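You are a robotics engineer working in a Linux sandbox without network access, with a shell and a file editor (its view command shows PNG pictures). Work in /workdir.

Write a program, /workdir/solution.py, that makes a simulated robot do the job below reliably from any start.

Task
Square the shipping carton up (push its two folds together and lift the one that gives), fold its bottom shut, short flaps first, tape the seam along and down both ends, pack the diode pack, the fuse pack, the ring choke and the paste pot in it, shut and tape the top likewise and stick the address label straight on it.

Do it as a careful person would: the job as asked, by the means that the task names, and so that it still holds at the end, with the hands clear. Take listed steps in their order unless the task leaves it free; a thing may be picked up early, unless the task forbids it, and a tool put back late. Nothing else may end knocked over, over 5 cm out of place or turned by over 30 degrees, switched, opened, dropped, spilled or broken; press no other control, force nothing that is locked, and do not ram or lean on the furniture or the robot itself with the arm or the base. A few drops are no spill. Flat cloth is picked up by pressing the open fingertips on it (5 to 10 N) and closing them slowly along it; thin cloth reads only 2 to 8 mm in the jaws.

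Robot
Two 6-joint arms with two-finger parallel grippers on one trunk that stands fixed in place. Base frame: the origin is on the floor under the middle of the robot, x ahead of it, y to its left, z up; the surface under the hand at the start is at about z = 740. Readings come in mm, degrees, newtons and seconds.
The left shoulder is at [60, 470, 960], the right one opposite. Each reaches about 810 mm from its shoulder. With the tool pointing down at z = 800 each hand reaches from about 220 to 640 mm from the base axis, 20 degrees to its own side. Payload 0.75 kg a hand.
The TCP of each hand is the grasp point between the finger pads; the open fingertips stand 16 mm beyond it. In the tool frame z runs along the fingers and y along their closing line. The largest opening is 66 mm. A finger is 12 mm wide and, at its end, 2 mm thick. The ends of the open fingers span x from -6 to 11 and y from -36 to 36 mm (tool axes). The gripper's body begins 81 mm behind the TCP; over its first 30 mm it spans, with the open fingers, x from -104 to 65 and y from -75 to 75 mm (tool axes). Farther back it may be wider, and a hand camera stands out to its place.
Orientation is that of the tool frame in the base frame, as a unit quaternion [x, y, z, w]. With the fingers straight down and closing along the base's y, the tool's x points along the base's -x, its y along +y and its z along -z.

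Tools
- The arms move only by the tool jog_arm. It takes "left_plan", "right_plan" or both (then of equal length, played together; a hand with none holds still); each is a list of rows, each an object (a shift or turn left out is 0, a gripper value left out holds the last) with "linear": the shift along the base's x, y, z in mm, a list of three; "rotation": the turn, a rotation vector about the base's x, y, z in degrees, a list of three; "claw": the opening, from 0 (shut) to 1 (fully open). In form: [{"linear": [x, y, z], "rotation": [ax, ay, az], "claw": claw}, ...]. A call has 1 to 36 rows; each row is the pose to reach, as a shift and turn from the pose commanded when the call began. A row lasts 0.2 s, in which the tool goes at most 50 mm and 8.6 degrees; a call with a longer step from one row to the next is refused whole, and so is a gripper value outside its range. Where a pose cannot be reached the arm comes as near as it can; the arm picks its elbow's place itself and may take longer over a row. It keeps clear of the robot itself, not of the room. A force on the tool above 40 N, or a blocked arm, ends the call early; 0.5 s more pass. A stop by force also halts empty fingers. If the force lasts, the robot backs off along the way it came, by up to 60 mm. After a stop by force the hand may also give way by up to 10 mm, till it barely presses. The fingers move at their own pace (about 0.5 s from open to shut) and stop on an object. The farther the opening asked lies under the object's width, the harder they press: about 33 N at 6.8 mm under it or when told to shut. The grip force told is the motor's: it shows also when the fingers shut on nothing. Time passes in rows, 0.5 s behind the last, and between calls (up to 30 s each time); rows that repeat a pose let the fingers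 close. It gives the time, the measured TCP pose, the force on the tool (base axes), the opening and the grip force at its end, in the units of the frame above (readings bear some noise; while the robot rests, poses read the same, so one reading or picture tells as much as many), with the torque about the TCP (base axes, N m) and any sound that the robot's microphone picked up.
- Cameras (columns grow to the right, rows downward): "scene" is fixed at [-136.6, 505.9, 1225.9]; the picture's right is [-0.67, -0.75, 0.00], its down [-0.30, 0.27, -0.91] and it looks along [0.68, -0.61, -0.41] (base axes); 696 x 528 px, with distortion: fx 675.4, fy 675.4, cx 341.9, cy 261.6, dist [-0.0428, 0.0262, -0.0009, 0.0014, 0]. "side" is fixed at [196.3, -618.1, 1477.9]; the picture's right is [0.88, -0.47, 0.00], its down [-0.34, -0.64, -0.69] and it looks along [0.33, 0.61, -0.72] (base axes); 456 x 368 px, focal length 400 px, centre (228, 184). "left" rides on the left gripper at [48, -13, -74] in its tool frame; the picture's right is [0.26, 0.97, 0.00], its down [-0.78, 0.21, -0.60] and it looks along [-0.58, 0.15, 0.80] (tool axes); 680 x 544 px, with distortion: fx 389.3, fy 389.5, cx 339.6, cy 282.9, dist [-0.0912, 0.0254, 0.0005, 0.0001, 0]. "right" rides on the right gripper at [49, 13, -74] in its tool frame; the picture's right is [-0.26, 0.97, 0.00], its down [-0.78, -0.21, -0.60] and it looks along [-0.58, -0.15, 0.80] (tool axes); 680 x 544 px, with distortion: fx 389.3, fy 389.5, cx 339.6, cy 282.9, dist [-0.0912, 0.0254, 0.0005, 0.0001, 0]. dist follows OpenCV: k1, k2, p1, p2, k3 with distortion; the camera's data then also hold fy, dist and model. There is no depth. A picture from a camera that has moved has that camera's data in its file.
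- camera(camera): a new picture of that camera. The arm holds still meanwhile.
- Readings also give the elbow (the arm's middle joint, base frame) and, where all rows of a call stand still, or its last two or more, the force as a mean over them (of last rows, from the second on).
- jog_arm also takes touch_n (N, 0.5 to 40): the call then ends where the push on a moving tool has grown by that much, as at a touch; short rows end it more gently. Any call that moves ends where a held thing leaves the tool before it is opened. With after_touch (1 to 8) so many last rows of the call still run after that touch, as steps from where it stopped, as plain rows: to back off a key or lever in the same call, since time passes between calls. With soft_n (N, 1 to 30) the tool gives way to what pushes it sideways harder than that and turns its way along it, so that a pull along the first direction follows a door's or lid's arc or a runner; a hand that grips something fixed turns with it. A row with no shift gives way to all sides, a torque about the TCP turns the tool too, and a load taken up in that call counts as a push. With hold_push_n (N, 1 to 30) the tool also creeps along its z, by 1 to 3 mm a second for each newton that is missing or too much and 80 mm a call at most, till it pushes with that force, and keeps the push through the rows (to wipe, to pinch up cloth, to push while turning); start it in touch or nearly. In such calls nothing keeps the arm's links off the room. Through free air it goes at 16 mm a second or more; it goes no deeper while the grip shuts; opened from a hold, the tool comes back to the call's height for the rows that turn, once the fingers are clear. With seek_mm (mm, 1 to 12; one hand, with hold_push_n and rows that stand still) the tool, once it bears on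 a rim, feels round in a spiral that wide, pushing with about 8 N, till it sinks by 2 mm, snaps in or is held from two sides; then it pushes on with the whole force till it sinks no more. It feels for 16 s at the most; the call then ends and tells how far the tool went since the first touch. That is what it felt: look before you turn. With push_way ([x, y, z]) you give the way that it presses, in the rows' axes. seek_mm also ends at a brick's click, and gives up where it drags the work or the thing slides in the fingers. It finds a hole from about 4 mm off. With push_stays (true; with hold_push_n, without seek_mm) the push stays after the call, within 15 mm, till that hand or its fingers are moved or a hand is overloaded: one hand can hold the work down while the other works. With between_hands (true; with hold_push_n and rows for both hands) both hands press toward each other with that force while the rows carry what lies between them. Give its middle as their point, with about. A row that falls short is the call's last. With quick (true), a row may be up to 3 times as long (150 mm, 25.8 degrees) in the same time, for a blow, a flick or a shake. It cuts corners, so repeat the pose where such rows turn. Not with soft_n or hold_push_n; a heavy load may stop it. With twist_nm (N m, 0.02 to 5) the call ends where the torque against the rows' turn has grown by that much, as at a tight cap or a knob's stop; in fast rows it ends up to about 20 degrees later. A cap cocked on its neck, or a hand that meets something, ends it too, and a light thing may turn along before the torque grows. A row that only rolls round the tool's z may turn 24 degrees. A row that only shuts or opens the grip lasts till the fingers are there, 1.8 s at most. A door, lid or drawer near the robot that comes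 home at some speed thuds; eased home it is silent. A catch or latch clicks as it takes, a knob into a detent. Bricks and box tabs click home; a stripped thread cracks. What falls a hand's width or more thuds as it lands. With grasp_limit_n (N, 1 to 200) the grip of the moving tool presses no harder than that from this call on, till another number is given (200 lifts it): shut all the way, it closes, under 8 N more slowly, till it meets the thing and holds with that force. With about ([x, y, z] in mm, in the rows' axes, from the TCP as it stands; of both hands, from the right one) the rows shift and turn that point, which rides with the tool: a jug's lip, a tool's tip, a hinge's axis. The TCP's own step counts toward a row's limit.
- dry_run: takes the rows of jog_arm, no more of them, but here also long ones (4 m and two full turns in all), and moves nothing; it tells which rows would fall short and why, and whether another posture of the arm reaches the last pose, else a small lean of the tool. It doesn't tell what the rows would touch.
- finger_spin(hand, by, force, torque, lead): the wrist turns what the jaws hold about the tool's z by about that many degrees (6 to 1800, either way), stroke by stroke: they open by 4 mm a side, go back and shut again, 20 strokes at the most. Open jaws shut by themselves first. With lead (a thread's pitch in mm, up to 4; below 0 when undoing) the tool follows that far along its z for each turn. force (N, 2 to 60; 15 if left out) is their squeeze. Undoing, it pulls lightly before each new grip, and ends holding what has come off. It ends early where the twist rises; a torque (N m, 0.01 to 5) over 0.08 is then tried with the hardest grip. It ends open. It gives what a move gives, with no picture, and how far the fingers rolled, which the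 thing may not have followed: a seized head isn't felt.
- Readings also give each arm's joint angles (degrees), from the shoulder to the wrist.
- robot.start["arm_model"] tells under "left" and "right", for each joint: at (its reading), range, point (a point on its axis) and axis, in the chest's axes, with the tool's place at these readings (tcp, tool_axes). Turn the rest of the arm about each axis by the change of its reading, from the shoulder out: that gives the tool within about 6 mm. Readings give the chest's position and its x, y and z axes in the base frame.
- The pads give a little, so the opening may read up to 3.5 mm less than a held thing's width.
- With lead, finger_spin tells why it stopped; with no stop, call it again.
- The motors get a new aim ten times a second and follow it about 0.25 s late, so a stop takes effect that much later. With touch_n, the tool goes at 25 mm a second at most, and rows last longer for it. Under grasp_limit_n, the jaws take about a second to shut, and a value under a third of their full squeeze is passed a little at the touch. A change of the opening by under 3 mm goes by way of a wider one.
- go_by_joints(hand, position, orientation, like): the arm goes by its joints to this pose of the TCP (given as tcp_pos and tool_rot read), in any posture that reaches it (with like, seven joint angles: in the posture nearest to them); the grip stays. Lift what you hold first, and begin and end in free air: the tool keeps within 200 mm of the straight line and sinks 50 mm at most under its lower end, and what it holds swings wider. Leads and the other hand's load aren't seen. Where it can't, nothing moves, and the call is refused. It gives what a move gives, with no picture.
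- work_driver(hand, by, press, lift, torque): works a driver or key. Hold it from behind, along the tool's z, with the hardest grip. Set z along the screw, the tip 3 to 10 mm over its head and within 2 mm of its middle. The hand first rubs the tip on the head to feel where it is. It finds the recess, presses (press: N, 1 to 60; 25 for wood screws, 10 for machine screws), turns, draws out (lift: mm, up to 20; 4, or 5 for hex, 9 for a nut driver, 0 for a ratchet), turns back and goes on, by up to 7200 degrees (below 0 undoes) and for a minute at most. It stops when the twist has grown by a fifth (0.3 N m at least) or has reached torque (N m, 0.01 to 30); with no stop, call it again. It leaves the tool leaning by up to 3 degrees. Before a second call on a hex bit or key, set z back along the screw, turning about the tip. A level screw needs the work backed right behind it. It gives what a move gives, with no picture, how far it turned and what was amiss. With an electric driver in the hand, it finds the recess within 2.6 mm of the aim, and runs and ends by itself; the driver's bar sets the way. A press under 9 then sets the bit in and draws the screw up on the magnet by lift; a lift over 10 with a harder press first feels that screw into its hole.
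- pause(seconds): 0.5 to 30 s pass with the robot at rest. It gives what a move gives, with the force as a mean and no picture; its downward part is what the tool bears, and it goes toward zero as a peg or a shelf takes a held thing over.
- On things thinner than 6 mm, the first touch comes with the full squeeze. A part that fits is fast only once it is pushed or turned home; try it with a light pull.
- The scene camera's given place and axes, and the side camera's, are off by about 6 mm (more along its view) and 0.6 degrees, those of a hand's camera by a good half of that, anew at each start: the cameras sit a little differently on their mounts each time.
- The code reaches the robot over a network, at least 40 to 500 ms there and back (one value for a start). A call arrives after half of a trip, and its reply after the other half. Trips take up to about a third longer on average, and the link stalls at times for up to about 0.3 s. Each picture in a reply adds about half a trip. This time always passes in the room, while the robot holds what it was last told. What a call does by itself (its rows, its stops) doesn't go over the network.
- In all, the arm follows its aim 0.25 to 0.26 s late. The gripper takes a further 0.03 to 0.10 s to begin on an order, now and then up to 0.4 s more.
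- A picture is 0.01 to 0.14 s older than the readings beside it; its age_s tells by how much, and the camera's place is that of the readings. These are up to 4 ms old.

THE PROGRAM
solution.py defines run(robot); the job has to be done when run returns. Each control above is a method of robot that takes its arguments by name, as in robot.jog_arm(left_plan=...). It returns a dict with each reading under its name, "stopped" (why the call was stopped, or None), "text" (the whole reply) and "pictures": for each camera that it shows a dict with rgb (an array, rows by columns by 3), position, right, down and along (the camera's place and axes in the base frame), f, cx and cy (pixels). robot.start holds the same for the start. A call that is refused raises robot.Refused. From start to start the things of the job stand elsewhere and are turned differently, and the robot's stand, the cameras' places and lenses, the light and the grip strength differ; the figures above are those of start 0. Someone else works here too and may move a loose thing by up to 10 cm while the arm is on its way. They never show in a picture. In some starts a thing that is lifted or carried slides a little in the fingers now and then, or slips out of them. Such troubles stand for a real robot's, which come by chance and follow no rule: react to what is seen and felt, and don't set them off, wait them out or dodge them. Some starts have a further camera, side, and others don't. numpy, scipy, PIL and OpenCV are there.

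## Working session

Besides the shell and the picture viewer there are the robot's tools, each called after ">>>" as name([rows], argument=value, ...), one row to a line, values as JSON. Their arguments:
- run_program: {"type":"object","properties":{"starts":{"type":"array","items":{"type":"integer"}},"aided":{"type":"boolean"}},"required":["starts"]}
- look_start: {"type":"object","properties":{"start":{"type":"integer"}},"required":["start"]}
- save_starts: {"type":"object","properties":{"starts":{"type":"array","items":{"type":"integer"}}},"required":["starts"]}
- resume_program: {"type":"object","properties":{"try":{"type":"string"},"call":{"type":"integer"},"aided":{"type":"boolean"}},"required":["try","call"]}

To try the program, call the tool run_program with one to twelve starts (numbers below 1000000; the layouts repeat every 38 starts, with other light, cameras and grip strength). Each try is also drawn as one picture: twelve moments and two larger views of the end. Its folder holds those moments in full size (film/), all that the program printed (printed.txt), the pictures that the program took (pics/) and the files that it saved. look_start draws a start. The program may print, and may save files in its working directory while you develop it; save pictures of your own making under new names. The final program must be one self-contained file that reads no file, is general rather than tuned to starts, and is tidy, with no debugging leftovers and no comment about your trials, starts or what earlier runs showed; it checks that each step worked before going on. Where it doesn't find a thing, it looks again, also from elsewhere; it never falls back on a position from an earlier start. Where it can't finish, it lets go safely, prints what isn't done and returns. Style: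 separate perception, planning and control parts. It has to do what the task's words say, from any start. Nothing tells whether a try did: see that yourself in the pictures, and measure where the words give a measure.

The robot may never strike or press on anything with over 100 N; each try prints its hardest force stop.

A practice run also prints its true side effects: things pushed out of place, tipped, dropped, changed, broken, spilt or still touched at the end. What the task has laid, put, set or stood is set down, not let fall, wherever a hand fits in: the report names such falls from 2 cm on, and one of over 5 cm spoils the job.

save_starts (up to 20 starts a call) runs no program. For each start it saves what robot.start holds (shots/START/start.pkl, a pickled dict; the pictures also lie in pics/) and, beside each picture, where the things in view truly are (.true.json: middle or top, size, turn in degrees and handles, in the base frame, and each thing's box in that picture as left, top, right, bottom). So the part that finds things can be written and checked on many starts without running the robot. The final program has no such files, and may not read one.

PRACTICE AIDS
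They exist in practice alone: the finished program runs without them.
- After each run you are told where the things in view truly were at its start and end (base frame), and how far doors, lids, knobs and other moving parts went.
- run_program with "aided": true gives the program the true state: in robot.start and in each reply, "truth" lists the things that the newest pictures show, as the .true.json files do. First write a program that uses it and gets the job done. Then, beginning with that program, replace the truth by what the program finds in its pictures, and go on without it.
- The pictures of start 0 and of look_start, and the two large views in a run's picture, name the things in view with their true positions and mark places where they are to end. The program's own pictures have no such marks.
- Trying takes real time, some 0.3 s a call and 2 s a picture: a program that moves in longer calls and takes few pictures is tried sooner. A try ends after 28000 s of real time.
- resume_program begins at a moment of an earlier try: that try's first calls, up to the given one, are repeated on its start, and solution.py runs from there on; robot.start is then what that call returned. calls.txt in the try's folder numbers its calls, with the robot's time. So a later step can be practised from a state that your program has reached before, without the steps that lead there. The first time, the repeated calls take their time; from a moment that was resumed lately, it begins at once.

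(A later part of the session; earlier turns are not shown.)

```bash
cd /workdir; sed -n 1,400p prog/d_stages.py
```

```text
from d_planning import *


# ======================================================================================
# Planning of the steps: where the carton is to stand, and how each hand meets it
# ======================================================================================

ENOUGH = 12.0
ROLLS = tuple(range(-180, 180, 30))
TIP = np.array([(x, y, 16.0) for x in (-2, 8) for y in (-2, 2)])
SHANK = np.array([(x, y, 0.0) for x in (-6, 11) for y in (-8, 8)])


@dataclass
class Plan:
    """For each hand a function that gives its pose, and how safe the whole is; below 0 it is not."""
    score: float
    tools: dict

    def poses(self, *sample):
        return {hand: tool(*sample) for hand, tool in self.tools.items()}

    def ways(self, samples):
        return {hand: [tool(*sample) for sample in samples] for hand, tool in self.tools.items()}


@dataclass
class Wish:
    """One hand's part in a step: its pose as tool(value, *sample), and the values to choose from."""
    hand: str
    tool: object
    options: list
    gap: float = 0
    elbow: float = FREE_ELBOW
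    load: np.ndarray = field(default_factory=lambda: NO_BALLS)
    standoff: float = STANDOFF


def plan_hands(scene, samples, cartons, *wishes, touched=('carton', 'table')):
    """Chooses for one hand after the other. cartons holds the carton's state at each sample, or is None."""
    fixed = scene.only(*(name for name in touched if name != 'carton' and name not in scene.goods))
    near = [fixed + (carton.blocks() if carton else []) for carton in cartons or [None] * len(samples)]
    plan, other = Plan(AMPLE, {}), None
    for wish in wishes:
        reach = Reach(wish.hand, scene.blocks(*touched), near, wish.gap, wish.load, wish.elbow, other)
        score, plan.tools[wish.hand] = reach.best(wish.tool, samples, wish.options, wish.standoff)
        plan.score = min(plan.score, score)
        if score < -20:
            return Plan(score, {rest.hand: functools.partial(rest.tool, rest.options[0][1]) for rest in wishes} | plan.tools)
        balls = np.vstack([finger_balls(round(wish.gap)), wish.load, body_balls(wish.hand)])
        other = [arm_balls(wish.hand, joints, balls) for joints in postures(wish.hand, plan.ways(samples)[wish.hand])]
    return plan


@functools.cache
def stances(azimuths, leans, rolls=ROLLS):
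    """Tool axes to choose from, each with a cost; the first azimuth and the first lean cost nothing."""
    return [(abs(azimuth - azimuths[0]) / 20 + abs(lean - leans[0]) / 6, leaning(azimuth, lean, roll))
            for azimuth in azimuths for lean in leans for roll in rolls]


def lowest(tool):
    return apply(tool, TIP)[:, 2].min()


def uppermost(tool, gap):
    """The height of the higher fingertip."""
    return lowest(tool) + gap / 2 * abs(tool[2, 1])


def toward_shoulder(hand, point):
    return atan2(*(SHOULDER[hand] - point)[1::-1])


def clearance(scene, cartons):
    """The least distance between the carton, in any of these states, and the other things or the bench's edge."""
    points = np.array([carton.points() for carton in cartons])
    gaps = block_gaps(points, 0, scene.blocks('carton', 'table', 'stand'))
    inward = (points - scene.edge[:3, 3]) @ scene.edge[:3, 0]
    return np.minimum(gaps, np.where(points[..., 2] < scene.table + 5, inward + 15, np.inf).min(1))


def passage(scene, way):
    """The clearance along a way; as much as is lacking at its start is forgiven until it has left there."""
    gaps = clearance(scene, way)
    return (gaps + max(ENOUGH - gaps[0], 0) * np.linspace(1.5, 0, len(way)).clip(0, 1)).min()


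def slides(start, goal):
    """Ways over the bench: shifting and turning at once, shifting first, or turning first."""
    swing, shift = wrap(yaw_of(goal.frame) - yaw_of(start.frame)), goal.middle - start.middle
    even = np.linspace(0, 1, 7)
    early, late = (2 * even).clip(0, 1), (2 * even - 1).clip(0, 1)
    return [[start.moved(along * shift, around * swing) for along, around in zip(*shares)]
            for shares in ((even, even), (early, late), (late, early))]


def best_slide(scene, start, goal):
    best = (-np.inf, None)
    for way in slides(start, goal):
        if best[0] < ENOUGH:
            best = max(best, (passage(scene, way), way), key=lambda pair: pair[0])
    return best


def best_place(carton, seeds, scores, moving=4.0):
    """Where the least of scores(carton there) is highest; any move from the present place has a cost.

    seeds are rows of x, y and yaw for the carton's middle. Returns that score and the carton there.
    """
    here = np.append(carton.middle[:2], yaw_of(carton.frame))
    best = {'value': -np.inf}

    def consider(place):
        change = place - here
        there = carton.moved(np.append(change[:2], 0), change[2]) if change.any() else carton
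        cost = moving * change.any() + np.hypot(*change[:2]) / 150 + abs(change[2]) / 60
        score = ENOUGH
        for part in itertools.chain([ENOUGH], scores(there)):
            score = min(score, part)
            value = score - cost - 30 * (score < 0)
            if value <= best['value']:
                return False
        best.update(value=value, score=score, carton=there, place=place)
        return True

    for place in [here] + [np.array(seed, float) for seed in seeds]:
        consider(place)
    for size in (1, 0.5):
        steps = size * np.vstack([np.diag((24, 24, 10)), np.diag((-24, -24, -10))])
        for _ in range(6):
            if not any(consider(best['place'] + step) for step in steps):
                break
    return best['score'], best['carton']


def grid(xs, ys, yaws):
    return list(itertools.product(xs, ys, yaws))


def plan_look(scene, hand, mount, other, point, azimuth, elevation, distance, steady):
    """A pose from which the hand's camera sees the point from about that side; if steady, at just that elevation."""
    screen = scene.carton if scene.carton and np.linalg.norm(point - scene.carton.middle) > 90 else None

    def sight(swing, rise):
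        return heading(azimuth + swing) * cos(elevation + rise) + Z * sin(elevation + rise)

    def tool(value):
        swing, rise, far, roll = value
        ray = -sight(swing, rise)
        camera = axes_from(ray, np.cross(ray, heading(azimuth + swing) - Z)) @ rot_z(roll) @ rot_x(-15)
        return pose(camera, point - ray * distance * far) @ inverse(mount)

    @functools.cache
    def hidden(swing, rise):
        line = point + np.outer(np.linspace(0, 250, 11), sight(swing, rise))
        return screen is not None and block_gaps(line, 0, screen.blocks()) < 35

    options = [(abs(swing) / 8 + abs(rise) / 4 + abs(far - 1) * 20 + abs(roll) / 40 + 8 * hidden(swing, rise), (swing, rise, far, roll))
               for swing in (-50, -25, 0, 25, 50) for rise in ((0,) if steady else (-24, -12, 0, 12)) for far in (0.8, 1, 1.3, 1.7)
               for roll in (-90, -45, 0, 45, 90, 180)]
    score, tool = Reach(hand, scene.blocks(), gap=FULL_GAP, other=[other]).best(tool, [()], options)
    return Plan(score, {hand: tool})


def plan_retreat(scene, hand, tool, gap, load, other):
    """A pose a little farther from everything, or None if the hand is clear."""
    reach = Reach(hand, scene.blocks(), gap=gap, load=load, other=[other] * 2)
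    if reach.margins([[tool]])[0] > ENOUGH:
        return None
    away = unit((tool[:3, 3] - (scene.carton.middle if scene.carton else SHOULDER[OTHER[hand]])) * (1, 1, 0) + 1e-6)
    goals = [shifted(tool, 45 * unit(way)) for way in (-tool[:3, 2], Z - tool[:3, 2], Z, away + Z, away)]
    margins = reach.margins([[goal] for goal in goals]) + reach.margins([[blend(tool, goal, 0.4)] for goal in goals])
    return goals[int(np.argmax(margins + (4, 3, 4, 0, 0)))] if margins.max() > -60 else None


# ---- Making room. The left hand can only just reach the carton, and the label feeder may stand in its way.

ROOMY = 230.0    # a feeder this far to the left hinders nothing


def feeder_gap(scene, frames):
    """The least distance between the feeder at these frames and the other things or the bench's edge."""
    outline = np.array([(x, y, z) for x in (-1, 0, 1) for y in (-1, -0.5, 0, 0.5, 1) for z in (0.1, 1)]) * FEEDER_SIZE * (0.5, 0.5, 1)
    points = np.vstack([apply(frame, outline) for frame in frames])
    inward = (points - scene.edge[:3, 3]) @ scene.edge[:3, 0]
    return min(block_gaps(points, 0, scene.blocks('feeder', 'label', 'table')), inward.min() + 30)


def pushed_side(feeder, shift):
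    """The outward azimuth of the side on which to push for that shift, and how far askew the push then is."""
    back = atan2(-shift[1], -shift[0])
    askew = wrap(back - yaw_of(feeder), 90)
    return back - askew, askew


def plan_shove(scene, shift):
    """Both open fingertips push the feeder through its middle; the tool takes the share of the shift, and how far it stays off."""
    side, askew = pushed_side(scene.feeder, shift)
    half = np.abs(heading(side) @ scene.feeder[:3, :3]) @ FEEDER_SIZE / 2
    face = flat_pose(*scene.feeder[:3, 3] - unit(shift) * half / cos(askew) + 24 * Z, side)

    def tool(stance, share, out):
        return shifted(face @ touching(stance, out * X, X, FULL_GAP), share * shift)

    options = [(cost + abs(tilt) / 8, rot_x(tilt) @ stance) for tilt in (0, -12, 12) for cost, stance in stances((0,), (40, 30, 50, 60), (0, 180))]
    there = replace(scene, feeder=shifted(scene.feeder, shift), label=None)
    return max((plan_hands(there, [(0, 15), (0.5, 0), (1, 0)], None, Wish(hand, tool, options, FULL_GAP, 54, standoff=30),
                           touched=('table', 'feeder')) for hand in HANDS), key=lambda plan: plan.score)


def next_shift(feeder, home):
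    """As much of the way home as one shove can safely give."""
    shift = (home - feeder)[:3, 3] * (1, 1, 0)
    side, askew = pushed_side(feeder, shift)
    way = -heading(side + np.clip(askew, -14, 14))
    return way * shift.dot(way) / np.ceil(shift.dot(way) / 130)


def room_shift(scene):
    """The shift that takes the feeder well to the left, about square to its side, or None."""
    def score(shift):
        there = replace(scene)
        there.shift_feeder(shift)
        return min(feeder_gap(scene, [shifted(scene.feeder, share * shift) for share in (0.25, 0.5, 0.75, 1)]) + 4,
                   plan_shove(scene, shift).score, plan_peeling(there).score, 8)

    square = yaw_of(scene.feeder) + 90
    for length in np.arange(ROOMY - scene.feeder[1, 3], 40, -20):
        shift = max((length * heading(square + swing) for swing in (0, -8, 8, -16, 16)), key=score)
        if score(shift) > 0:
            return shift
    return None


def yielding_scores(scene, carton, home):
    yield clearance(replace(scene, feeder=home, label=None), [carton]).min() - 15


# ---- Squaring up. In the carton's footing the left fold lies at x = -100 and the right one at +240.

def plan_drag(scene, way, hands):
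    """Fingertips that press on the flat carton and take it along; two of them stand well apart, so as to turn it."""
    def distance(hand, spot):
        return max(np.linalg.norm((apply(carton.footing(), spot) - SHOULDER[hand])[:2]) for carton in (way[0], way[-1]))

    def wish(hand, spots):
        def tool(value, carton):
            return touching(value[0], apply(carton.footing(), value[1]), Z)

        options = [(cost + max(distance(hand, spot) - 520, 0) / 25, (rot_z(toward_shoulder(hand, apply(way[0].footing(), spot))) @ stance, spot))
                   for spot in spots for cost, stance in stances((0, -30, 30), (15, 30, 42, 52), (-180, -90, 0, 90))]
        return Wish(hand, tool, options)

    spots = np.array([(along, across, 10) for along in (-75, 0, 75, 150, 215) for across in (-80, 0, 80)], float)
    nearest = min(spots, key=lambda spot: distance('left', spot))
    wishes = {('right',): [wish('right', [spots[7]])],
              HANDS: [wish('left', [nearest]), wish('right', spots[np.linalg.norm(spots - nearest, axis=1) > 190])]}
    return plan_hands(scene, [(carton,) for carton in way[::2]], None, *wishes[hands])


def leading(stance):
    """The fingertip's corner that leads along -x, and its height above the lowest one."""
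    corners_ = TIP @ stance.T
    index = np.argmin(corners_[:, 0] - 1e-3 * corners_[:, 2])
    return TIP[index], corners_[index, 2] - corners_[:, 2].min()


@functools.cache
def fold_stances(hand):
    """The folds lock unless a corner of the fingertip meets them at the height of the hinge."""
    leans, rises = {'left': ((24, 32, 40), (2.6, 4.8)), 'right': ((19, 25, 32), (0, 6))}[hand]
    return [(cost, stance) for cost, stance in stances((0, -20, 20, -40, 40), leans)
            if (SHANK @ stance.T)[:, 0].min() > (TIP @ stance.T)[:, 0].min() + 1 and rises[0] <= leading(stance)[1] <= rises[1]]


def plan_opening(scene, carton):
    """The left fingertip rests on the bench at its fold; the right one follows the fold that rises."""
    footing = carton.footing()

    def left(stance, skew, out):
        corner, rise = leading(stance)
        return footing @ with_tip_at(rot_z(180) @ stance, np.array([-LENGTH / 2 - out, 0, rise]), corner)

    def right(stance, skew, out):
        fold = np.array([LENGTH / 2 + WIDTH * cos(skew) + out, 0, BOARD + 0.8 + WIDTH * sin(skew)])
        return footing @ with_tip_at(stance, fold, leading(stance)[0])

    samples = [(FLAT, 12), (FLAT, -5), (30, -5), (60, -5), (20, 20)]
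    return plan_hands(scene, samples, [replace(carton, skew=skew) for skew, _ in samples],
                      Wish('left', left, fold_stances('left'), elbow=LOADED_ELBOW, standoff=30),
                      Wish('right', right, fold_stances('right'), standoff=30))


def plan_overbend(scene, carton):
    """The left fingertip pins a flap of the lowest wall; the right one leads the right wall past the square."""
    footing = carton.footing()

    def left(value, angle, radius, off):
        stance, along = value
        return footing @ touching(stance, np.array([along, -106, BOARD]), Z)

    def right(stance, angle, radius, off):
        outward, normal = np.array([cos(angle), 0, sin(angle)]), np.array([sin(angle), 0, -cos(angle)])
        point = np.array([LENGTH / 2, -15, BOARD]) + radius * outward + off * normal
        return footing @ with_tip_at(stance, point, leading(stance)[0])

    pins = [(cost + (40 - along) / 15, (stance, along)) for along in (40, 5, -30)
            for cost, stance in stances((-115, -135), (52, 45, 58), (-90, -60, -30, 0, 30, 60, 90))]
    samples = [(10, 165, BOARD), (30, 133, 17), (60, 133, 7), (90, 133, BOARD), (135, 133, BOARD), (60, 150, 30)]
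    return plan_hands(scene, samples, [replace(carton, skew=skew) for skew in (21, 35, 62, 90, 135, 90)],
                      Wish('left', left, pins), Wish('right', right, fold_stances('right'), standoff=30))


def squaring_scores(scene, carton):
    yield clearance(scene, [replace(carton, skew=skew) for skew in (FLAT, 90, 135)]).min()
    yield plan_opening(scene, carton).score
    yield plan_overbend(scene, carton).score
    square = replace(carton, skew=90)
    yield max(plan_pinch(scene, carry_way(scene, square, stood_up(scene, square, x))).score for x in (390, 440))


# ---- Moving the squared carton

def stood_up(scene, carton, x):
    """The squared carton, that far ahead, after a quarter turn that brings its near flaps up."""
    return Carton(flat_pose(x, *carton.middle[1:], yaw_of(carton.frame)), carton.skew).on(scene.table)


def squeeze_frame(start, goal):
    """In the carton's frame: the middle between the fingertips, x toward the right hand's wall and z up.

    For a quarter turn it lies low on the side that is to rise, so that the carton's own weight turns it.
    Also returns half the width there and the angle of that turn.
    """
    rotation = start.frame[:3, :3]
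    axis = int(abs(rotation[1, 1]) > 0.6 * abs(rotation[1, 0]) and abs(rotation[2, 1]) < 0.5)
    up, rising = rotation[2].round(), goal.frame[2, :3].round()
    axes = axes_from(up, -np.sign(rotation[1, axis]) * np.eye(3)[axis])
    roll = atan2(rising @ axes[:, 1], rising @ up)
    return pose(axes, (rising * (84, 0, 62) - up * (48, 0, 62)) * (abs(roll) > 1)), OUTER[axis], roll


def carry_way(scene, start, goal):
    """The carton lifted, rolled about the line between the hands, and set down."""
    grip, _, roll = squeeze_frame(start, goal)
    first, last = (carton.frame @ pose(grip[:3, :3]) for carton in (start, goal))
    swing = wrap(yaw_of(last) - yaw_of(first))
    frames = [pose(rot_z(yaw_of(first) + share * swing) @ rot_x(share * roll) @ grip[:3, :3].T,
                   (1 - share) * first[:3, 3] + share * last[:3, 3]) for share in np.linspace(0, 1, 13)]
    lifts = np.interp(range(13), (0, 7, 10, 12), (3, 24, 22, 6)) * (abs(roll) > 1)
    return [start] + [start.at(frame).on(scene.table + lift) for frame, lift in zip(frames, lifts)] + [goal]


def pivoting(rotation, point, normal):
    """Tool pose whose foremost fingertip corner, or the middle of such an edge, meets a face at the point."""
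    depths = TIP @ rotation.T @ normal
    return with_tip_at(rotation, point, np.average(TIP, 0, np.exp((depths.min() - depths) / 0.4)))


def plan_carry(scene, start, goal):
    """A fingertip on each of two opposite walls. The right hand turns with the carton, so as not to brake it."""
    grip, half, roll = squeeze_frame(start, goal)
    way = carry_way(scene, start, goal)

    def left(value, carton, out):
        held = carton.frame @ grip
        follows, stance = value
        level = rot_z(yaw_of(held if follows else start.frame @ grip))
        return pivoting(level @ stance, apply(held, -(half + out) * X), -held[:3, 0])

    def right(stance, carton, out):
        return carton.frame @ grip @ pivoting(stance, (half + out) * X, X)

    turning = abs(wrap(yaw_of(goal.frame @ grip) - yaw_of(start.frame @ grip))) > 15
    rolls = (-180, -120, -60, 0, 60, 120)
    pivots = [(cost, (follows, stance)) for follows in ((1, 0) if turning else (1,))
              for cost, stance in stances((180, 160, 200, 140, 220), (45, 35, 55, 65), rolls)]
    drivers = [(cost + abs(tilt) / 20, rot_x(tilt - roll / 2) @ stance) for tilt in (0, -15, 15, -30, 30)
               for cost, stance in stances((0,), (50, 40, 60), rolls)]
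    cartons = [way[k] for k in (0, 0, 4, 7, 10, -1, -1)]
    plan = plan_hands(scene, list(zip(cartons, (20, 0, 0, 0, 0, 0, 20))), cartons,
                      Wish('left', left, pivots, standoff=30), Wish('right', right, drivers, standoff=30))
    return Plan(min(plan.score, passage(scene, way[1::2])), plan.tools)


def plan_tumble(scene, carton):
    """Where the carton is to be after the next quarter turn that brings its shut end down."""
    def scores(there):
        yield plan_carry(scene, carton, there).score
        if carton.standing:
            yield plan_carry(scene, there, tumbled(there, way)).score

    def tumbled(start, angle):
        return start.at(start.frame @ pose(rot_y(angle))).on(scene.table)

    found = []
    for way in (90, -90):
        if tumbled(carton, way).frame[2, 2] < 0.5:
            found.append(best_place(tumbled(carton, way), (), scores, 0))
```

```bash
cd /workdir; sed -n 400,755p prog/d_stages.py
```

```text
            found.append(best_place(tumbled(carton, way), (), scores, 0))
    return max(found, key=lambda pair: pair[0])[1]


@functools.cache
def pinches(index):
    """Grips on the edge of a flap, in its frame, each with a cost."""
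    return [(abs(along) / 20 + abs(slant) / 15, pose(rot_x(slant) @ axes_from(-Z, side * Y), (BOARD / 2, along, FLAP - 15)))
            for along in ((0,) if index < 2 else (0, -40, 40)) for slant in (0, -18, 18, -35, 35, -50, 50) for side in (-1, 1)]


def plan_pinch(scene, way):
    """One hand holds a flap that stands straight out, and leads the carton along the way."""
    start = way[0]

    def tool(grip, carton):
        return carton.frame @ grip

    options = [(cost + 2 * (index < 2), inverse(start.frame) @ start.flap(index, 0) @ grip) for index in range(4)
               if abs(start.up[index]) < 15 and start.flap(index, 0)[2, 3] > scene.table + 40 for cost, grip in pinches(index)]
    return max((plan_hands(scene, [(carton,) for carton in way], way, Wish(hand, tool, options, 30)) for hand in HANDS[::-1]),
               key=lambda plan: plan.score)


def best_way(scene, start, goal):
    """The clearance on a way to the goal, and that way: over the bench, or with a quarter turn."""
    if start.standing == goal.standing:
        return best_slide(scene, start, goal)
    way = carry_way(scene, start, goal)
    return passage(scene, way[1::2]), way


def reaching_scores(scene, start, goal):
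    """How safely the carton gets from one place to another."""
    if goal is not start and start.pinchable:
        score, way = best_way(scene, start, goal)
        yield score
        yield plan_pinch(scene, way).score
    elif goal is not start and start.skew > 45:
        yield plan_carry(scene, start, goal).score
    elif goal is not start:
        yield best_slide(scene, start, goal)[0]


# ---- Folding. Flap 0 or 3 is the right hand's, flap 1 or 2 the left's.

SHORT_FLAP, LONG_FLAP = {'right': 0, 'left': 1}, {'right': 3, 'left': 2}


def on_flap(carton, index, radius=50):
    """The fingertip on the outside of a flap at any angle; the stance's azimuth counts from the wall's normal."""
    level = carton.walls()[index][0][:3, :3]
    hinged = functools.cache(functools.partial(carton.flap, index))

    def tool(stance, angle, out):
        flap = hinged(angle)
        return touching(level @ stance, apply(flap, (BOARD + out, 0, radius)), flap[:3, 0])
    return tool


def plan_short_flaps(scene, carton):
    samples = [(0, 20), (0, 0), (45, 0), (90, 0), (130, 0), (60, 0)]
    cartons = [replace(carton, up=(angle, angle, 0, 0)) for angle, _ in samples]
    return plan_hands(scene, samples, cartons, *(Wish(hand, on_flap(carton, SHORT_FLAP[hand]),
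                                                      stances((0, -30, 30), (25, 20, 32, 40))) for hand in HANDS))


def short_flap_scores(scene, carton):
    yield clearance(scene, [carton]).min()
    yield plan_short_flaps(scene, carton).score


def astride_hinge(carton, index):
    """Open jaws, one above the other: the upper fingertip folds the flap, and the lower one ends up bracing the wall."""
    level = carton.walls()[index][0][:3, :3]
    hinged = functools.cache(functools.partial(carton.flap, index))

    def tool(stance, angle, out, *_):
        flap, span = hinged(angle), -np.sign(stance[2, 1]) * FULL_GAP * stance[:, 1]
        radius = min((span[0] - BOARD * (1 - cos(angle)) - 1) / max(sin(angle), 0.1), 50)
        return shifted(touching(level @ stance, apply(flap, (BOARD + out, 0, radius)), flap[:3, 0]), level @ span / 2)
    return tool


def plan_first_long_flap(scene, carton):
    """The right fingers, spread, hold both short flaps down while the left hand folds its long flap."""
    def spreader(stance, angle, out, height):
        return carton.frame @ with_tip_at(stance, np.array([0, -20 - sin(8) * max(height - 47, 0), height]))

    samples = [(0, 20, 130), (0, 0, 22), (45, 0, 22), (90, 0, 22), (90, 0, 130)]
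    return plan_hands(scene, samples, None, Wish('right', spreader, stances((-90,), (8,), (180,)), 50, standoff=0),
                      Wish('left', astride_hinge(carton, LONG_FLAP['left']), stances((10, -5, 25), (44, 38, 50), (-90, 90)), FULL_GAP))


def plan_second_long_flap(scene, carton, left):
    """The right hand folds its long flap while the left, at the pose left, keeps the other one down."""
    samples = [(0, 20), (0, 0), (45, 0), (90, 0), (45, 0)]
    cartons = [replace(carton, up=(90, 90, 90, angle)) for angle, _ in samples]
    return plan_hands(scene, samples, cartons, Wish('left', lambda *_: left, [(0, None)], standoff=0),
                      Wish('right', on_flap(carton, LONG_FLAP['right'], 56), stances((0, -25, 25), (35, 28, 42))))


# ---- Taping. The roller runs toward the robot; a station is its place along the seam, its height
# above the top, and the gun's tilt toward the way it runs.

GUN_GRIP = pose(rot_y(4) @ axes_from(-Z, -X), (-197, 32, -11))     # the lean lets the roller bear on its whole width
HANDLE_GAP = 20.7                                                   # jaws that sit well on the handle shut closer than this
NOSE = np.array([(ROLLER * cos(a), ROLLER * sin(a), -GUN_HALF) for a in range(0, 360, 10)])


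def gun_on_nose(table, foot, yaw, pitch):
    """The gun with its handle raised by pitch and its roller on the bench."""
    rotation = rot_z(yaw) @ rot_y(pitch)
    return pose(rotation, np.append((foot + GUN_HALF * rotation[:, 2])[:2], table - (NOSE @ rotation.T)[:, 2].min()))


def plan_raising(scene, gun):
    """The gun would pivot in the jaws if lifted level, so it is drawn up on its nose; the tool takes the share of that way."""
    def tool(value, share):
        foot, yaw = value
        drawn = np.interp(share, (0.07, 0.75), (0, 1))
        bearing = np.interp(share, (0, 0.2, 0.65, 1), (0, 3.5, 3.5, 0))
        return gun_on_nose(scene.table - bearing, (1 - drawn) * gun[:3, 3] + drawn * foot,
                           yaw_of(gun) + drawn * (yaw - yaw_of(gun)), 90 * share) @ GUN_GRIP

    options = [(np.linalg.norm((x, y) - gun[:2, 3]) / 60 + abs(yaw + 90) / 15, (np.array([x, y, 0]), yaw))
               for x in (400, 450, 500) for y in (-380, -430, -480, -530) for yaw in (-90, -110, -70)]
    load = moved_balls(inverse(GUN_GRIP), GUN_BALLS[GUN_BALLS[:, 0] < -60])
    return plan_hands(replace(scene, gun=None), [(share,) for share in (0, 0.25, 0.5, 0.75, 1)], None,
                      Wish('right', tool, options, 30, 54, load, 0), touched=('table',))


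def seam_frame(carton):
    return carton.frame @ flat_pose(0, 0, OUTER[2], 180)


def gun_at(carton, along, height, tilt):
    return seam_frame(carton) @ pose(rot_z(90) @ rot_y(90) @ rot_z(tilt), (along, 0, height))


def gun_wrench(tool, force):
    """What the hand has to bear for the gun's weight and for a force at its roller."""
    gun, tcp, weight = tool @ inverse(GUN_GRIP), tool[:3, 3], GUN_WEIGHT * Z
    moment = np.cross(gun[:3, 3] - tcp, force) + np.cross(apply(gun, GUN_MIDDLE) - tcp, weight)
    return np.append(force + 1.4 * weight, moment / 1000)


def roller_force(tool, moment, way):
    """How hard the roller presses that way, told by the moment about the fingers, which reads truest."""
    idle, loaded = (gun_wrench(tool, force)[3:] @ tool[:3, 2] for force in (0 * way, way))
    return (-moment @ tool[:3, 2] - idle) / (loaded - idle)


def gun_way(scene, start, goal, load):
    """Poses for straight moves, on which the gun keeps hanging as it does."""
    def tool(corners_, leg, share):
        return blend(corners_[leg], corners_[leg + 1], share)

    top = max(start[2, 3], goal[2, 3])
    options = [(rise / 30 + abs(late - 0.5) * 2, (start, shifted(via, Z * (top + rise - via[2, 3])), goal)) for rise in (0, 40, 80)
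               for late in (0, 0.5, 1) for via in (blend(start, goal, late), pose(blend(start, goal, 0.5)[:3, :3], (start[0, 3], goal[1, 3], 0)),
                                                   pose(blend(start, goal, 0.5)[:3, :3], (goal[0, 3], start[1, 3], 0)))]
    samples = [(0, 0.33), (0, 0.67), (0, 1), (1, 0.33), (1, 0.67)]
    _, best = Reach('right', scene.blocks(), gap=22, load=load, elbow=54).best(tool, samples, options)
    return [best(0, 1), goal]


def plan_taping(scene, carton):
    """The right hand's tool takes a station and the share of the last tilt; the left one presses and braces."""
    def right(last_tilt, along, height, share, aside=0):
        return shifted(gun_at(carton, along, height, 5 + share * (last_tilt - 5)) @ GUN_GRIP, -aside * carton.frame[:3, 1])

    stations = [(-140, -40, 0, 110), (-135, -40, 0), (-112, 24, 0), (-5, 13, 0), (94, 13, 0.1), (118, 20, 1),
                (131, 8, 1), (116, -46, 1), (150, -30, 0.3), (170, 60, 0.1)]
    gun = Wish('right', right, [(0, 64), (3, 58), (6, 52)], 22, LOADED_ELBOW, moved_balls(inverse(GUN_GRIP), GUN_BALLS), 0)
    return plan_hands(replace(scene, gun=None), stations, None, gun, touched=('carton',))


def plan_pressing(scene, carton, taping, bracing):
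    """The left hand straddles the seam until the tape holds, then braces the carton beside the seam."""
    spot, gap = ((-10, 52), 0) if bracing else ((-52, 0), FULL_GAP)
    stations = [(-5, 13, 0), (45, 13, 0.05), (94, 13, 0.1), (116, -46, 1)] if bracing else [(-112, 24, 0), (-5, 13, 0)]

    def left(stance, *_):
        return carton.frame @ touching(stance, np.append(spot, OUTER[2]), Z)

    options = stances((90, 70, 110), (45, 38, 52), (180, 120, -120, 0)) if bracing else stances((140, 125, 160), (38, 30, 46), (180, 0))
    gun = Wish('right', lambda _, *station: taping.tools['right'](*station), [(0, None)], 22,
               load=moved_balls(inverse(GUN_GRIP), GUN_BALLS), standoff=0)
    return plan_hands(replace(scene, gun=None), stations, [replace(carton, up=SHUT)] * len(stations), gun, Wish('left', left, options, gap))


def plan_shutting(scene, carton, left):
    """The right hand straddles the seam and shuts both long flaps, so that the left one can take the pose left."""
    def right(stance, height):
        return carton.frame @ touching(stance, np.array([58, 0, OUTER[2] + height]), Z)

    return plan_hands(scene, [(0,), (70,)], None, Wish('left', lambda *_: left, [(0, None)], FULL_GAP, standoff=0),
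                      Wish('right', right, stances((0, 180), (0, 10, 20), (0, 180)), FULL_GAP, standoff=0))


def taping_scores(scene, carton):
    taping = plan_taping(scene, carton)
    yield taping.score
    for bracing in (True, False):
        pressing = plan_pressing(scene, carton, taping, bracing)
        yield pressing.score + 4
    yield plan_shutting(scene, carton, pressing.tools['left']()).score + 4


def long_flap_scores(scene, carton):
    yield clearance(scene, [carton]).min()
    yield from taping_scores(scene, carton)
    first = plan_first_long_flap(scene, carton)
    yield first.score
    yield plan_second_long_flap(scene, carton, first.tools['left'](90, 0, 0)).score


# ---- Packing. The left hand brings each good from the tray to a spot on the bench; the right one,
# which can lean so as to pass between the flaps, puts it in. A good's frame has x along its length.

SLOTS = {'diode pack': (32, 26), 'ring choke': (22, -43), 'fuse pack': (-32, 36), 'paste pot': (-37, -43)}
PACKING_LEAN = 30


def grip_of(name, lean, roll, height, offset=0):
    """The tool in the good's frame: jaws level and across it, the wrist leaning toward +x, the tip at that height."""
    middle = (height + GOODS[name][2]) / 2
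    return with_tip_at(leaning(0, lean, roll), np.array([offset - (middle - height) * sin(lean) / cos(lean), 0, height]))


def turned_goods(name, frame):
    """The frames that look alike to the hand."""
    return [frame @ flat_pose(0, 0, 0, yaw) for yaw in range(0, 360, 20 if name in ROUND else 180)]


def plan_taking(scene, hand, name, frame, grips):
    """The tool takes a height above the good. Jaws may come in askew, as the good turns into them."""
    def tool(value, height):
        return shifted(value[0], height * Z)

    if not grips:
        return Plan(-99, {}), None
    askew = [(0, WORLD)] if name in ROUND else [(abs(yaw) / 4 + abs(tilt) / 2 + (shift > 0) * 2, pose(rot_z(yaw) @ rot_x(tilt), shift * X))
                                                for yaw in (0, -10, 10, -17, 17) for tilt in (0, -8, 8, -16, 16) for shift in (0, 12)]
    centre = pose(None, GOODS[name][2] / 2 * Z)
    options = [(cost + extra, (turned @ centre @ twist @ inverse(centre) @ grip, grip)) for cost, grip in grips
               for turned in turned_goods(name, frame) for extra, twist in askew]
    others = replace(scene, goods={other: place for other, place in scene.goods.items() if other != name})
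    touched = ('table',) + ('tray',) * (scene.tray is not None)
    plan = plan_hands(others, [(0,), (50,)], None, Wish(hand, tool, options, taking_gap(name), STRETCHED_ELBOW), touched=touched)
    return plan, plan.tools[hand].args[0][1]


def taking_gap(name):
    return min(GOODS[name][1] + 20, FULL_GAP) if name in GOODS else 20


def handover_spots(scene, name):
    """Frames on the bench with room for a good and for the right hand that takes it, each with a cost."""
    spots = [(abs(y + 90) / 100, flat_pose(x, y, scene.table, toward_shoulder('left', np.array([x, y, 0])) + swing))
             for x in (scene.edge[0, 3] + 65, 400, 460, 520) for y in (-20, -60, -100, -140, -180) for swing in (0, -25)]
    frames, blocks = np.array([frame for _, frame in spots]), scene.blocks('table', name)
    reach = Reach('right', blocks, gap=FULL_GAP)
    grip = packing_grip('ring choke')
    room = np.maximum(*(reach.margins((frames @ turned @ grip)[:, None]) for turned in (WORLD, flat_pose(0, 0, 0, 180))))
    return list(itertools.compress(spots, (room > 10) & (block_gaps(frames[:, None, :3, 3], 0, blocks) > 55)))


def plan_handover(scene, name, grips, hand='left'):
    """Where a hand sets a thing down; the tool takes a height above that place."""
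    def tool(value, height):
        return shifted(value, height * Z)

    options = [(cost + extra, frame @ turned @ grip) for cost, frame in handover_spots(scene, name) for extra, grip in grips
               for turned in (WORLD, flat_pose(0, 0, 0, 180))[:1 + (hand == 'right' or name == 'label')]]
    if not options:
        return Plan(-99, {})
    return plan_hands(scene, [(0,), (50,)], None, Wish(hand, tool, options, FULL_GAP), touched=('table',))


def handover_grips(scene, name):
    """The left hand's grips on a good, each with a cost that also tells how well it can then be set down."""
    grips = [grip_of(name, lean, roll, 4 if name == 'ring choke' else 8) for lean in (18, 26, 34, 42, 50, 57) for roll in (0, 180)]
    scores = [plan_handover(scene, name, [(0, grip)]).score for grip in grips]
    return [(max(ENOUGH - score, 0) + index / 4, grip) for index, (score, grip) in enumerate(zip(scores, grips)) if score > 0]


def packing_grip(name):
    """High on the good and toward its outer end, so that the gripper's body just passes over the long flap."""
    return grip_of(name, PACKING_LEAN, 0, 6 if name == 'ring choke' else 13, abs(SLOTS[name][1]) - 43)


def slot_of(carton, name):
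    along, across = SLOTS[name]
    return carton.frame @ flat_pose(along, across, -SHORT_HINGE, -90 * np.sign(across))


def plan_placing(scene, carton, name):
    """The hand enters steeply and near the middle, and leans over once its camera is between the flaps.

    The tool takes the height above the slot.
    """
    along, across = SLOTS[name]
    grip, tilt = packing_grip(name), (abs(along) - 14) / 2

    def tool(_, height):
        steeper, inward, nearer = (np.interp(height, (0, 16, 36), shares) for shares in ((0, 6, 12), (0, 4, 8), (0, 0, 0.5)))
        rotation = rot_y(-np.sign(along) * tilt * (1 - nearer)) @ rot_z(-90 * np.sign(across))
        floor = -SHORT_HINGE + 4 + GOODS[name][1] / 2 * sin(tilt)
        tip = apply(pose(rotation, (along * (1 - nearer), across - np.sign(across) * inward, floor + height)) @ grip, FINGERTIP)
        return carton.frame @ with_tip_at(rotation @ rot_y(-steeper) @ grip[:3, :3], tip)

    return plan_hands(replace(scene, goods={}), [(170,), (36,), (0,)], None, Wish('right', tool, [(0, None)], FULL_GAP, standoff=0))


def packing_scores(scene, carton, names):
    yield clearance(scene, [carton]).min()
    for name in names:
        yield plan_placing(scene, carton, name).score
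    yield plan_handover(replace(scene, carton=carton), 'diode pack', [(0, grip_of('diode pack', 34, roll, 8)) for roll in (0, 180)]).score


# ---- Labelling. A label's frame has x from its free end toward its far end.

def label_grip(frame, along, height, tilt):
    return frame @ with_tip_at(axes_from((cos(tilt), 0, -sin(tilt)), Y), np.array([along, 0, height]))


def plan_peeling(scene):
    tool = label_grip(scene.label, 15 - LABEL_SIZE[0] / 2, 3, 50)
    return plan_hands(scene, [()], None, Wish('left', lambda _: tool, [(0, None)], 26), touched=('label', 'feeder'))


def label_place(carton):
    return carton.frame @ pose(None, (0, 20, OUTER[2]))


def plan_laying(scene, carton):
    """The left hand lays the label down as it hangs; the right one dabs it. Each takes its own spot."""
    place = label_place(carton)

    def right(stance, _, spot):
        return touching(stance, apply(place, spot), Z)

    samples = [((-20, 110, 40), (70, -70, 60)), ((-34, 35, 36), (70, -70, 60)), ((-42, 7, 35), (40, 0, 0)),
               ((-75, 14, 35), (40, 0, 0)), ((-110, 70, 35), (0, 0, 0))]
    return plan_hands(scene, samples, [carton] * 5, Wish('left', lambda _, station, spot: label_grip(place, *station), [(0, None)], 10, standoff=0),
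                      Wish('right', right, stances((-130, -100, -70), (25, 15, 35))))


def labelling_scores(scene, carton):
    yield clearance(scene, [carton]).min()
    yield plan_laying(scene, carton).score
```

```bash
cd /workdir; cat prog/e_control.py prog/d_planning.py
```

```text
from c_perception import *
from d_stages import *


# ======================================================================================
# Control: soft joints, so each aim is offset by sag, friction and the push that is wanted
# ======================================================================================

SAG = np.array([0, 0.13, 0.12, 0.7, 0.3, 0])        # degrees for each N m of the arm's own weight
LAG = np.array([0.12, 0.7, 0.42, 0.15, 0.2, 0.1])   # degrees by which friction holds a joint back
GIVE = np.array([0.7, 0.13, 0.12, 0.7, 0.3, 6])     # degrees for each N m from outside
ROWS_A_CALL, ROW_LIMIT = 36, (48, 8.3)


class Stopped(Trouble):
    """The robot ended a move early."""


def own_weight(hand, joints):
    """The torques that gravity puts on the joints."""
    points, axes, tcp = joint_axes(hand, joints)
    middles = ((points[1] + points[2]) / 2, (points[2] + points[3]) / 2, points[3] + 70 * unit(tcp - points[3]))
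    torques = np.zeros(6)
    for middle, mass, carriers in zip(middles, (0.8, 0.9, 0.8), (2, 3, 6)):
        moments = np.cross(middle - points[:carriers], -9.81e-3 * mass * Z)
        torques[:carriers] += (axes[:carriers] * moments).sum(1)
    return torques


def wrench(force=(0, 0, 0), moment=(0, 0, 0)):
    return np.append(force, moment).astype(float)


class Arm:
    """One arm's calibration, readings and aim. Joint angles are true ones: readings plus offsets."""

    def __init__(self, hand, reply):
        self.hand = hand
        self.offsets, self.mount, self.tint = np.zeros(6), MOUNT[hand], None
        self.release()
        self.read(reply)
        self.opening = self.gap
        self.let_be()

    def read(self, reply):
        """Takes the readings in; the pose, which is told more finely, refines the joint angles."""
        hand = self.hand
        joints = np.delete(np.array(reply[hand + '_joint angles'], float), 2)
        tool = forward(hand, joints)
        rotation = Rotation.from_quat(reply[hand + '_tool_rot']).as_matrix() @ tool[:3, :3].T
        error = np.append((reply[hand + '_tcp_pos'] - tool[:3, 3]) / 1000, np.radians(to_rotvec(rotation)))
        motion = jacobian(hand, joints)
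        weighted = motion.T * np.repeat((5.0, 0.35), 3) ** 2
        self.readings = joints + np.degrees(np.linalg.solve(weighted @ motion + np.eye(6), weighted @ error))
        self.gap = reply[hand + '_finger_gap']
        self.force, self.moment = np.array(reply[hand + '_ft_force']), np.array(reply[hand + '_moment'])

    @property
    def joints(self):
        return self.readings + self.offsets

    @property
    def tool(self):
        return forward(self.hand, self.joints)

    @property
    def goal(self):
        return forward(self.hand, self.target)

    @property
    def camera(self):
        return self.tool @ self.mount

    def tool_balls(self, gap=None):
        return np.vstack([finger_balls(round(self.opening if gap is None else gap)), self.load, body_balls(self.hand)])

    def balls(self):
        return arm_balls(self.hand, self.target, self.tool_balls())

    def aim(self, joints, slack, push):
        """The pose to command so that the arm rests in this posture and pushes as wanted."""
        joints = joints - self.offsets
        return forward(self.hand, joints - SAG * own_weight(self.hand, joints) + LAG * slack
                       + GIVE * (jacobian(self.hand, joints).T @ push))

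    def let_be(self):
        """Takes the place where the arm is as its aim, as the robot does after a stop."""
        self.target, self.slack, self.push = self.joints, np.zeros(6), wrench()
        self.command = self.aim(self.joints, self.slack, self.push)

    def ease(self):
        """Makes the place where the arm is its goal, so that with the next move it pushes no more."""
        with_gun = self.held and self.held[0] == 'gun'
        self.target, self.push = self.joints, gun_wrench(self.tool, 0 * Z) if with_gun else wrench()

    def observe(self, gain):
        """Corrects the idea of the commanded pose by where the free arm has come to rest."""
        self.command = blend(self.command, self.aim(self.joints, self.slack, self.push), gain)

    def hold(self, name, grip):
        self.held, self.load = (name, grip), load_balls(name, grip)

    def release(self):
        self.held, self.load = None, NO_BALLS

    def recalibrate(self, offsets, mount, tint):
        self.target = self.target + offsets - self.offsets
        self.offsets, self.mount, self.tint = offsets, mount, tint


def holds(arm):
    """Whether the jaws stand as far apart as the held thing is thick; a label is too thin to tell."""
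    name = arm.held[0]
    return name == 'label' or arm.gap > (GOODS[name][2] - 8 if name in GOODS else 9)


def playable(steps, commands):
    """The hands' steps, each ending in its aim, with more put in where an aim lies too far from the last."""
    finer, last = {hand: [] for hand in steps}, commands
    for row in zip(*steps.values()):
        aims = {hand: step[-1] for hand, step in zip(steps, row)}
        parts = int(max((np.array(apart(last[hand], aims[hand])) / ROW_LIMIT).max() for hand in steps)) + 1
        for hand, step in zip(steps, row):
            finer[hand] += [(*step[:-1], blend(last[hand], aims[hand], (k + 1) / parts)) for k in range(parts)]
        last = aims
    return finer


class Rig:
    """Both arms and the cameras."""

    def __init__(self, robot, scene):
        self.robot, self.scene = robot, scene
        self.arms = {hand: Arm(hand, robot.start) for hand in HANDS}
        self.heard = ''
        self.rng = np.random.default_rng(0)

    def __getitem__(self, hand):
        return self.arms[hand]

    def take(self, reply):
        if 'left_tcp_pos' in reply:
            for arm in self.arms.values():
                arm.read(reply)
        self.heard += ''.join(line for line in reply['text'].splitlines() if line.startswith('heard'))
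        return reply

    def play(self, rows, gaps=None, pushes=None):
        """Plays postures for one or both hands, while the pushes go over to the new ones."""
        gaps, pushes = gaps or {}, pushes or {}
        count = max(map(len, rows.values()))
        steps = {}
        for hand, way in rows.items():
            arm = self[hand]
            arm.opening = gaps.get(hand, arm.opening)
            last, slack, steps[hand] = arm.target, arm.slack, []
            wanted = np.append(pushes.get(hand, arm.push), np.zeros(3))[:6]
            for joints, push in zip(list(way) + [way[-1]] * (count - len(way)), np.linspace(arm.push, wanted, count + 1)[1:]):
                slack, last = np.clip(slack + (joints - last) / 0.12, -1, 1), joints
                steps[hand].append((joints, slack, push, arm.aim(joints, slack, push)))
        steps = playable(steps, {hand: self[hand].command for hand in rows})
        for first in range(0, max(map(len, steps.values())), ROWS_A_CALL):
            plans = {}
            for hand in rows:
                arm, part = self[hand], steps[hand][first:first + ROWS_A_CALL]
                claw = {'claw': min(gaps[hand] / FULL_GAP, 1.0)} if hand in gaps else {}
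                plans[hand + '_plan'] = [dict(linear=(aim[:3, 3] - arm.command[:3, 3]).tolist(), **claw,
                                              rotation=to_rotvec(aim[:3, :3] @ arm.command[:3, :3].T).tolist())
                                         for *_, aim in part]
            reply = self.take(self.robot.jog_arm(**plans))
            for hand in rows:
                arm = self[hand]
                arm.target, arm.slack, arm.push, arm.command = steps[hand][first:first + ROWS_A_CALL][-1]
            if reply['stopped'] or 'out of reach' in reply['text']:
                for hand in HANDS if reply['stopped'] else rows:
                    self[hand].let_be()
                raise Stopped(reply['stopped'] or 'out of reach')

    def move(self, step=20, turning=6, hold=0, gaps=None, pushes=None, **goals):
        """Straight moves through a pose or a list of poses for each hand, in step with each other."""
        goals = {hand: way if isinstance(way, list) else [way] for hand, way in goals.items()}
        legs = max(map(len, goals.values()))
        goals = {hand: [self[hand].goal] + way + way[-1:] * (legs - len(way)) for hand, way in goals.items()}
        tools = {hand: [] for hand in goals}
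        for leg in range(legs):
            spans = np.array([apart(way[leg], way[leg + 1]) for way in goals.values()]) / (step, turning)
            count = max(int(np.ceil(spans.max() - 0.01)), 1)
            for hand, way in goals.items():
                tools[hand] += [blend(way[leg], way[leg + 1], k / count) for k in range(1, count + 1)]
        rows = {hand: postures(hand, way + way[-1:] * hold) for hand, way in tools.items()}
        for hand, way in rows.items():
            if not np.abs(np.diff(np.vstack([self[hand].target, way]), axis=0)).max() < 90:
                raise Trouble(f'the {hand} arm cannot follow a straight way')
        self.play(rows, gaps, pushes)

    def stay(self, rows, gaps=None, pushes=None):
        """Changes openings or pushes on the spot."""
        self.play({hand: [self[hand].target] * rows for hand in {*(gaps or ()), *(pushes or ())}}, gaps, pushes)

    def travel(self, hand, goal, gap=None, spared=(), hold=0):
        """Goes through free air to a pose or a posture."""
        arm = self[hand]
        goal = np.asarray(goal, float) if np.ndim(goal) == 1 else postures(hand, goal)
        if not np.isfinite(goal).all():
            raise Trouble(f'a pose is out of the {hand} arm\'s reach')
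        balls = arm.tool_balls(None if gap is None else max(gap, arm.opening))
        way = free_way(hand, arm.target, goal, balls, self.scene.blocks(*spared), self[OTHER[hand]].balls(), self.rng)
        self.play({hand: joint_rows(hand, way) + [goal] * hold}, None if gap is None else {hand: gap})
        arm.observe(0.4)

    def settle(self, *hands, within=1.5, tries=3):
        """Brings free hands closer to their goals."""
        for again in range(tries):
            rows = {}
            for hand in hands:
                arm = self[hand]
                distance, angle = apart(arm.tool, arm.goal)
                if distance > within or angle > 0.8:
                    lack = (arm.target - arm.joints) / LAG
                    overshot = (lack * arm.slack < 0) & (again > 0)     # such a joint has less friction than was allowed for
                    arm.slack = arm.slack + overshot * np.clip(lack, -1, 1)
                    arm.observe(1)
                    rows[hand], arm.target = [arm.target] * 2, arm.joints
            if not rows:
                return
            self.play(rows)

    def feel_down(self, *hands):
        """Lowers the hands until something holds each of them back."""
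        for _ in range(7):
            sinking = [hand for hand in hands if (self[hand].tool - self[hand].goal)[2, 3] < 3.5]
            if not sinking:
                return
            self.move(step=3, hold=2, **{hand: shifted(self[hand].goal, -4 * Z) for hand in sinking})
        raise Trouble('the fingertips do not meet the bench')

    def wait(self, seconds):
        self.take(self.robot.pause(seconds=seconds))

    def picture(self, hand):
        picture = self.take(self.robot.camera(camera=hand))['pictures'][hand]
        balls = [np.column_stack(arm_balls(arm.hand, arm.joints, arm.tool_balls(arm.gap))) for arm in self.arms.values()]
        view = View(hand, picture, self[hand].readings, self[hand].camera, np.vstack(balls))
        view.seen &= view.covered(np.vstack([moved_balls(arm.tool, arm.load) for arm in self.arms.values()])) == 0
        return view if self[hand].tint is None else view.balance(self[hand].tint)
from b_models import *


# ======================================================================================
# Planning: clearances, free ways, and the choice among ways to hold the hand
# ======================================================================================

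JOINT_WEIGHT = np.array([1.5, 1.5, 1.2, 0.5, 0.6, 0.3])
AMPLE = 20.0           # a margin beyond which one way is as safe as another
GRAZING = -15.0        # the score of a way that lacks 5 mm or degrees, which the generous models make up for
STANDOFF = 45.0
STRETCHED_ELBOW, FREE_ELBOW, LOADED_ELBOW = 42.0, 48.0, 62.0    # a straighter arm reads its own weight as an overload


def block_gaps(centres, radii, blocks):
    """For each posture the least distance between its balls and the blocks."""
    least = np.full(centres.shape[:-2], np.inf)
    if centres.size == 0:
        return least
    cloud = centres.reshape(-1, 3)
    low, high = cloud.min(0) - 120, cloud.max(0) + 120
    for frame, half in blocks:
        reach = np.abs(frame[:3, :3]) @ half
        if (frame[:3, 3] - reach < high).all() and (frame[:3, 3] + reach > low).all():
            beyond = np.abs((centres - frame[:3, 3]) @ frame[:3, :3]) - half
            outside = np.maximum(beyond, 0)
            distance = np.sqrt(np.einsum('...i,...i', outside, outside))
            least = np.minimum(least, (np.where(distance > 0, distance, -5) - radii).min(-1))
    return least


def ball_gaps(centres, radii, others, other_radii):
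    """For each posture the least distance between its balls and some other balls."""
    square = (centres ** 2).sum(-1)[..., None] + (others ** 2).sum(-1) - 2 * centres @ others.T
    return ((np.sqrt(np.maximum(square, 0)) - other_radii).min(-1) - radii).min(-1)


def joint_margin(joints, elbow=FREE_ELBOW):
    """How far each posture keeps from the joints' ends, the wrist's singularity and a straight elbow."""
    low = JOINT_LOW + (0, 0, elbow - 12, 0, 6, 0)
    return np.nan_to_num(np.minimum(joints - low, JOINT_HIGH - joints).min(-1) - 5, nan=-99)


@dataclass
class Reach:
    """What a hand has to keep clear of along a row of poses.

    The whole hand clears the blocks; only its body clears those of near, which holds a list of
    blocks for each pose; other holds the other arm's balls for each pose.
    """
    hand: str
    blocks: list
    near: list = None
    gap: float = 0
    load: np.ndarray = field(default_factory=lambda: NO_BALLS)
    elbow: float = FREE_ELBOW
    other: list = None

    def margins(self, ways, steps=None):
        """The least margin, in mm or degrees, of each of several equally long rows of tool poses."""
        joints = postures(self.hand, np.array(ways))
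        margin = joint_margin(joints, self.elbow).min(-1)
        margin[np.nan_to_num(np.abs(np.diff(joints, axis=1))).max((1, 2), initial=0) > 150] = -99
        chosen = np.flatnonzero(margin > -10)
        front = np.vstack([finger_balls(round(self.gap)), self.load])
        for column, step in enumerate(steps or range(joints.shape[1])):
            centres, radii = arm_balls(self.hand, joints[chosen, column], np.vstack([front, body_balls(self.hand)]))
            gaps = block_gaps(centres, radii, self.blocks)
            if self.near:
                gaps = np.minimum(gaps, block_gaps(centres[:, len(front):], radii[len(front):], self.near[step]))
            if self.other:
                gaps = np.minimum(gaps, ball_gaps(centres, radii, *self.other[step]))
            margin[chosen] = np.minimum(margin[chosen], gaps)
            chosen = chosen[margin[chosen] > -10]
        return margin

    def best(self, tool, samples, options, standoff=0):
        """Of the options, each a cost and a value, the one whose poses tool(value, *sample) leave most margin.

        The hand comes in and leaves along its fingers by standoff. Returns the margin less the
        cost, and the function tool with that value filled in.
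        """
        steps = [0, *range(len(samples)), len(samples) - 1]
        backs = np.zeros((len(steps), 1))
        backs[[0, -1]] = standoff
        kept = slice(None) if standoff else slice(1, -1)
        best, options = (-np.inf, -np.inf, None), sorted(options, key=lambda option: option[0])
        for first in range(0, len(options), 24):
            costs, values = zip(*options[first:first + 24])
            if AMPLE - costs[0] <= best[0]:
                break
            ways = np.array([[tool(value, *sample) for sample in samples] for value in values])[:, steps]
            ways[..., :3, 3] -= backs * ways[..., :3, 2]
            margins = self.margins(ways[:, kept], steps[kept])
            scores = np.where(margins < 0, margins - 10, np.maximum(np.minimum(margins, AMPLE) - costs, margins / 10))
            pick = int(np.argmax(scores + margins / 100))
            best = max(best, (scores[pick], margins[pick], values[pick]), key=lambda found: found[:2])
        return best[0], functools.partial(tool, best[2])


def free_way(hand, start, goal, tool_balls, blocks, other, rng, berth=20.0):
    """Postures to pass through from start to goal; the berth shrinks only where an end lies closer."""
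    def gaps(joints):
        centres, radii = arm_balls(hand, joints, tool_balls)
        return np.minimum(block_gaps(centres, radii, blocks), ball_gaps(centres, radii, *other))

    def span(difference):
        return np.linalg.norm(difference * JOINT_WEIGHT, axis=-1)

    ends = np.array([start, goal])
    end_gaps = gaps(ends)

    def clear(a, b):
        joints = np.linspace(a, b, int(span(b - a) / 2) + 2)[1:]
        needed = np.minimum(berth, (end_gaps - 1 + 1.5 * span(joints[:, None] - ends)).min(1))
        return gaps(joints) > needed

    def grow(tree, toward):
        """Extends the tree; tells whether it grew and whether it got there."""
        nearest = int(np.argmin(span(np.array([node for node, _ in tree]) - toward)))
        node = tree[nearest][0]
        free = clear(node, toward)
        count = len(free) if free.all() else int(np.argmin(free)) - 1
        if count > 0:
            tree.append((node + (toward - node) * count / len(free), nearest))
        return count > 0, count == len(free)

    def to_root(tree):
        index, nodes = len(tree) - 1, []
        while index is not None:
            node, index = tree[index]
            nodes.append(node)
        return nodes

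    def shortened(way):
        for _ in range(40):
            along = np.append(0, np.cumsum(span(np.diff(way, axis=0))))
            cut = np.sort(rng.uniform(-0.15, 1.15, 2).clip(0, 1)) * along[-1]
            a, b = np.array([np.interp(cut, along, joint) for joint in way.T]).T
            if ((along > cut[0]) & (along < cut[1])).any() and clear(a, b).all():
                way = np.vstack([way[along < cut[0]], a, b, way[along > cut[1]]])
        return way

    if clear(start, goal).all():
        return ends
    trees = ([(start, None)], [(goal, None)])
    low = np.maximum(ends.min(0) - (25, 55, 10, 50, 50, 50), np.minimum(JOINT_LOW + (10, 10, 50, 10, 16, 10), ends.min(0)))
    high = np.minimum(ends.max(0) + (25, 10, 45, 50, 50, 50), np.maximum(JOINT_HIGH - 10, ends.max(0)))
    for attempt in range(300):
        first, second = trees[attempt % 2], trees[1 - attempt % 2]
        nearby = (first[rng.integers(len(first))][0] + rng.normal(0, 9, 6) / JOINT_WEIGHT).clip(low, high)
        if grow(first, nearby if attempt % 6 > 3 else low + rng.random(6) * (high - low))[0] and grow(second, first[-1][0])[1]:
            return shortened(np.array(to_root(trees[0])[::-1] + to_root(trees[1])[1:]))
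    if berth > 6:
        return free_way(hand, start, goal, tool_balls, blocks, other, rng, berth / 2)
    raise Trouble(f'no free way for the {hand} arm')


def joint_rows(hand, way):
    """The way cut into postures that lie one row apart."""
    rows = []
    for a, b in zip(way, way[1:]):
        for count in itertools.count(max(int(np.abs(b - a).max() / 10), 1)):
            part = np.linspace(a, b, count + 1)
            tools = [forward(hand, joints) for joints in part]
            if (np.max([apart(p, q) for p, q in zip(tools, tools[1:])], axis=0) < (30, 6.5)).all():
                break
        rows += list(part[1:])
    return rows
```

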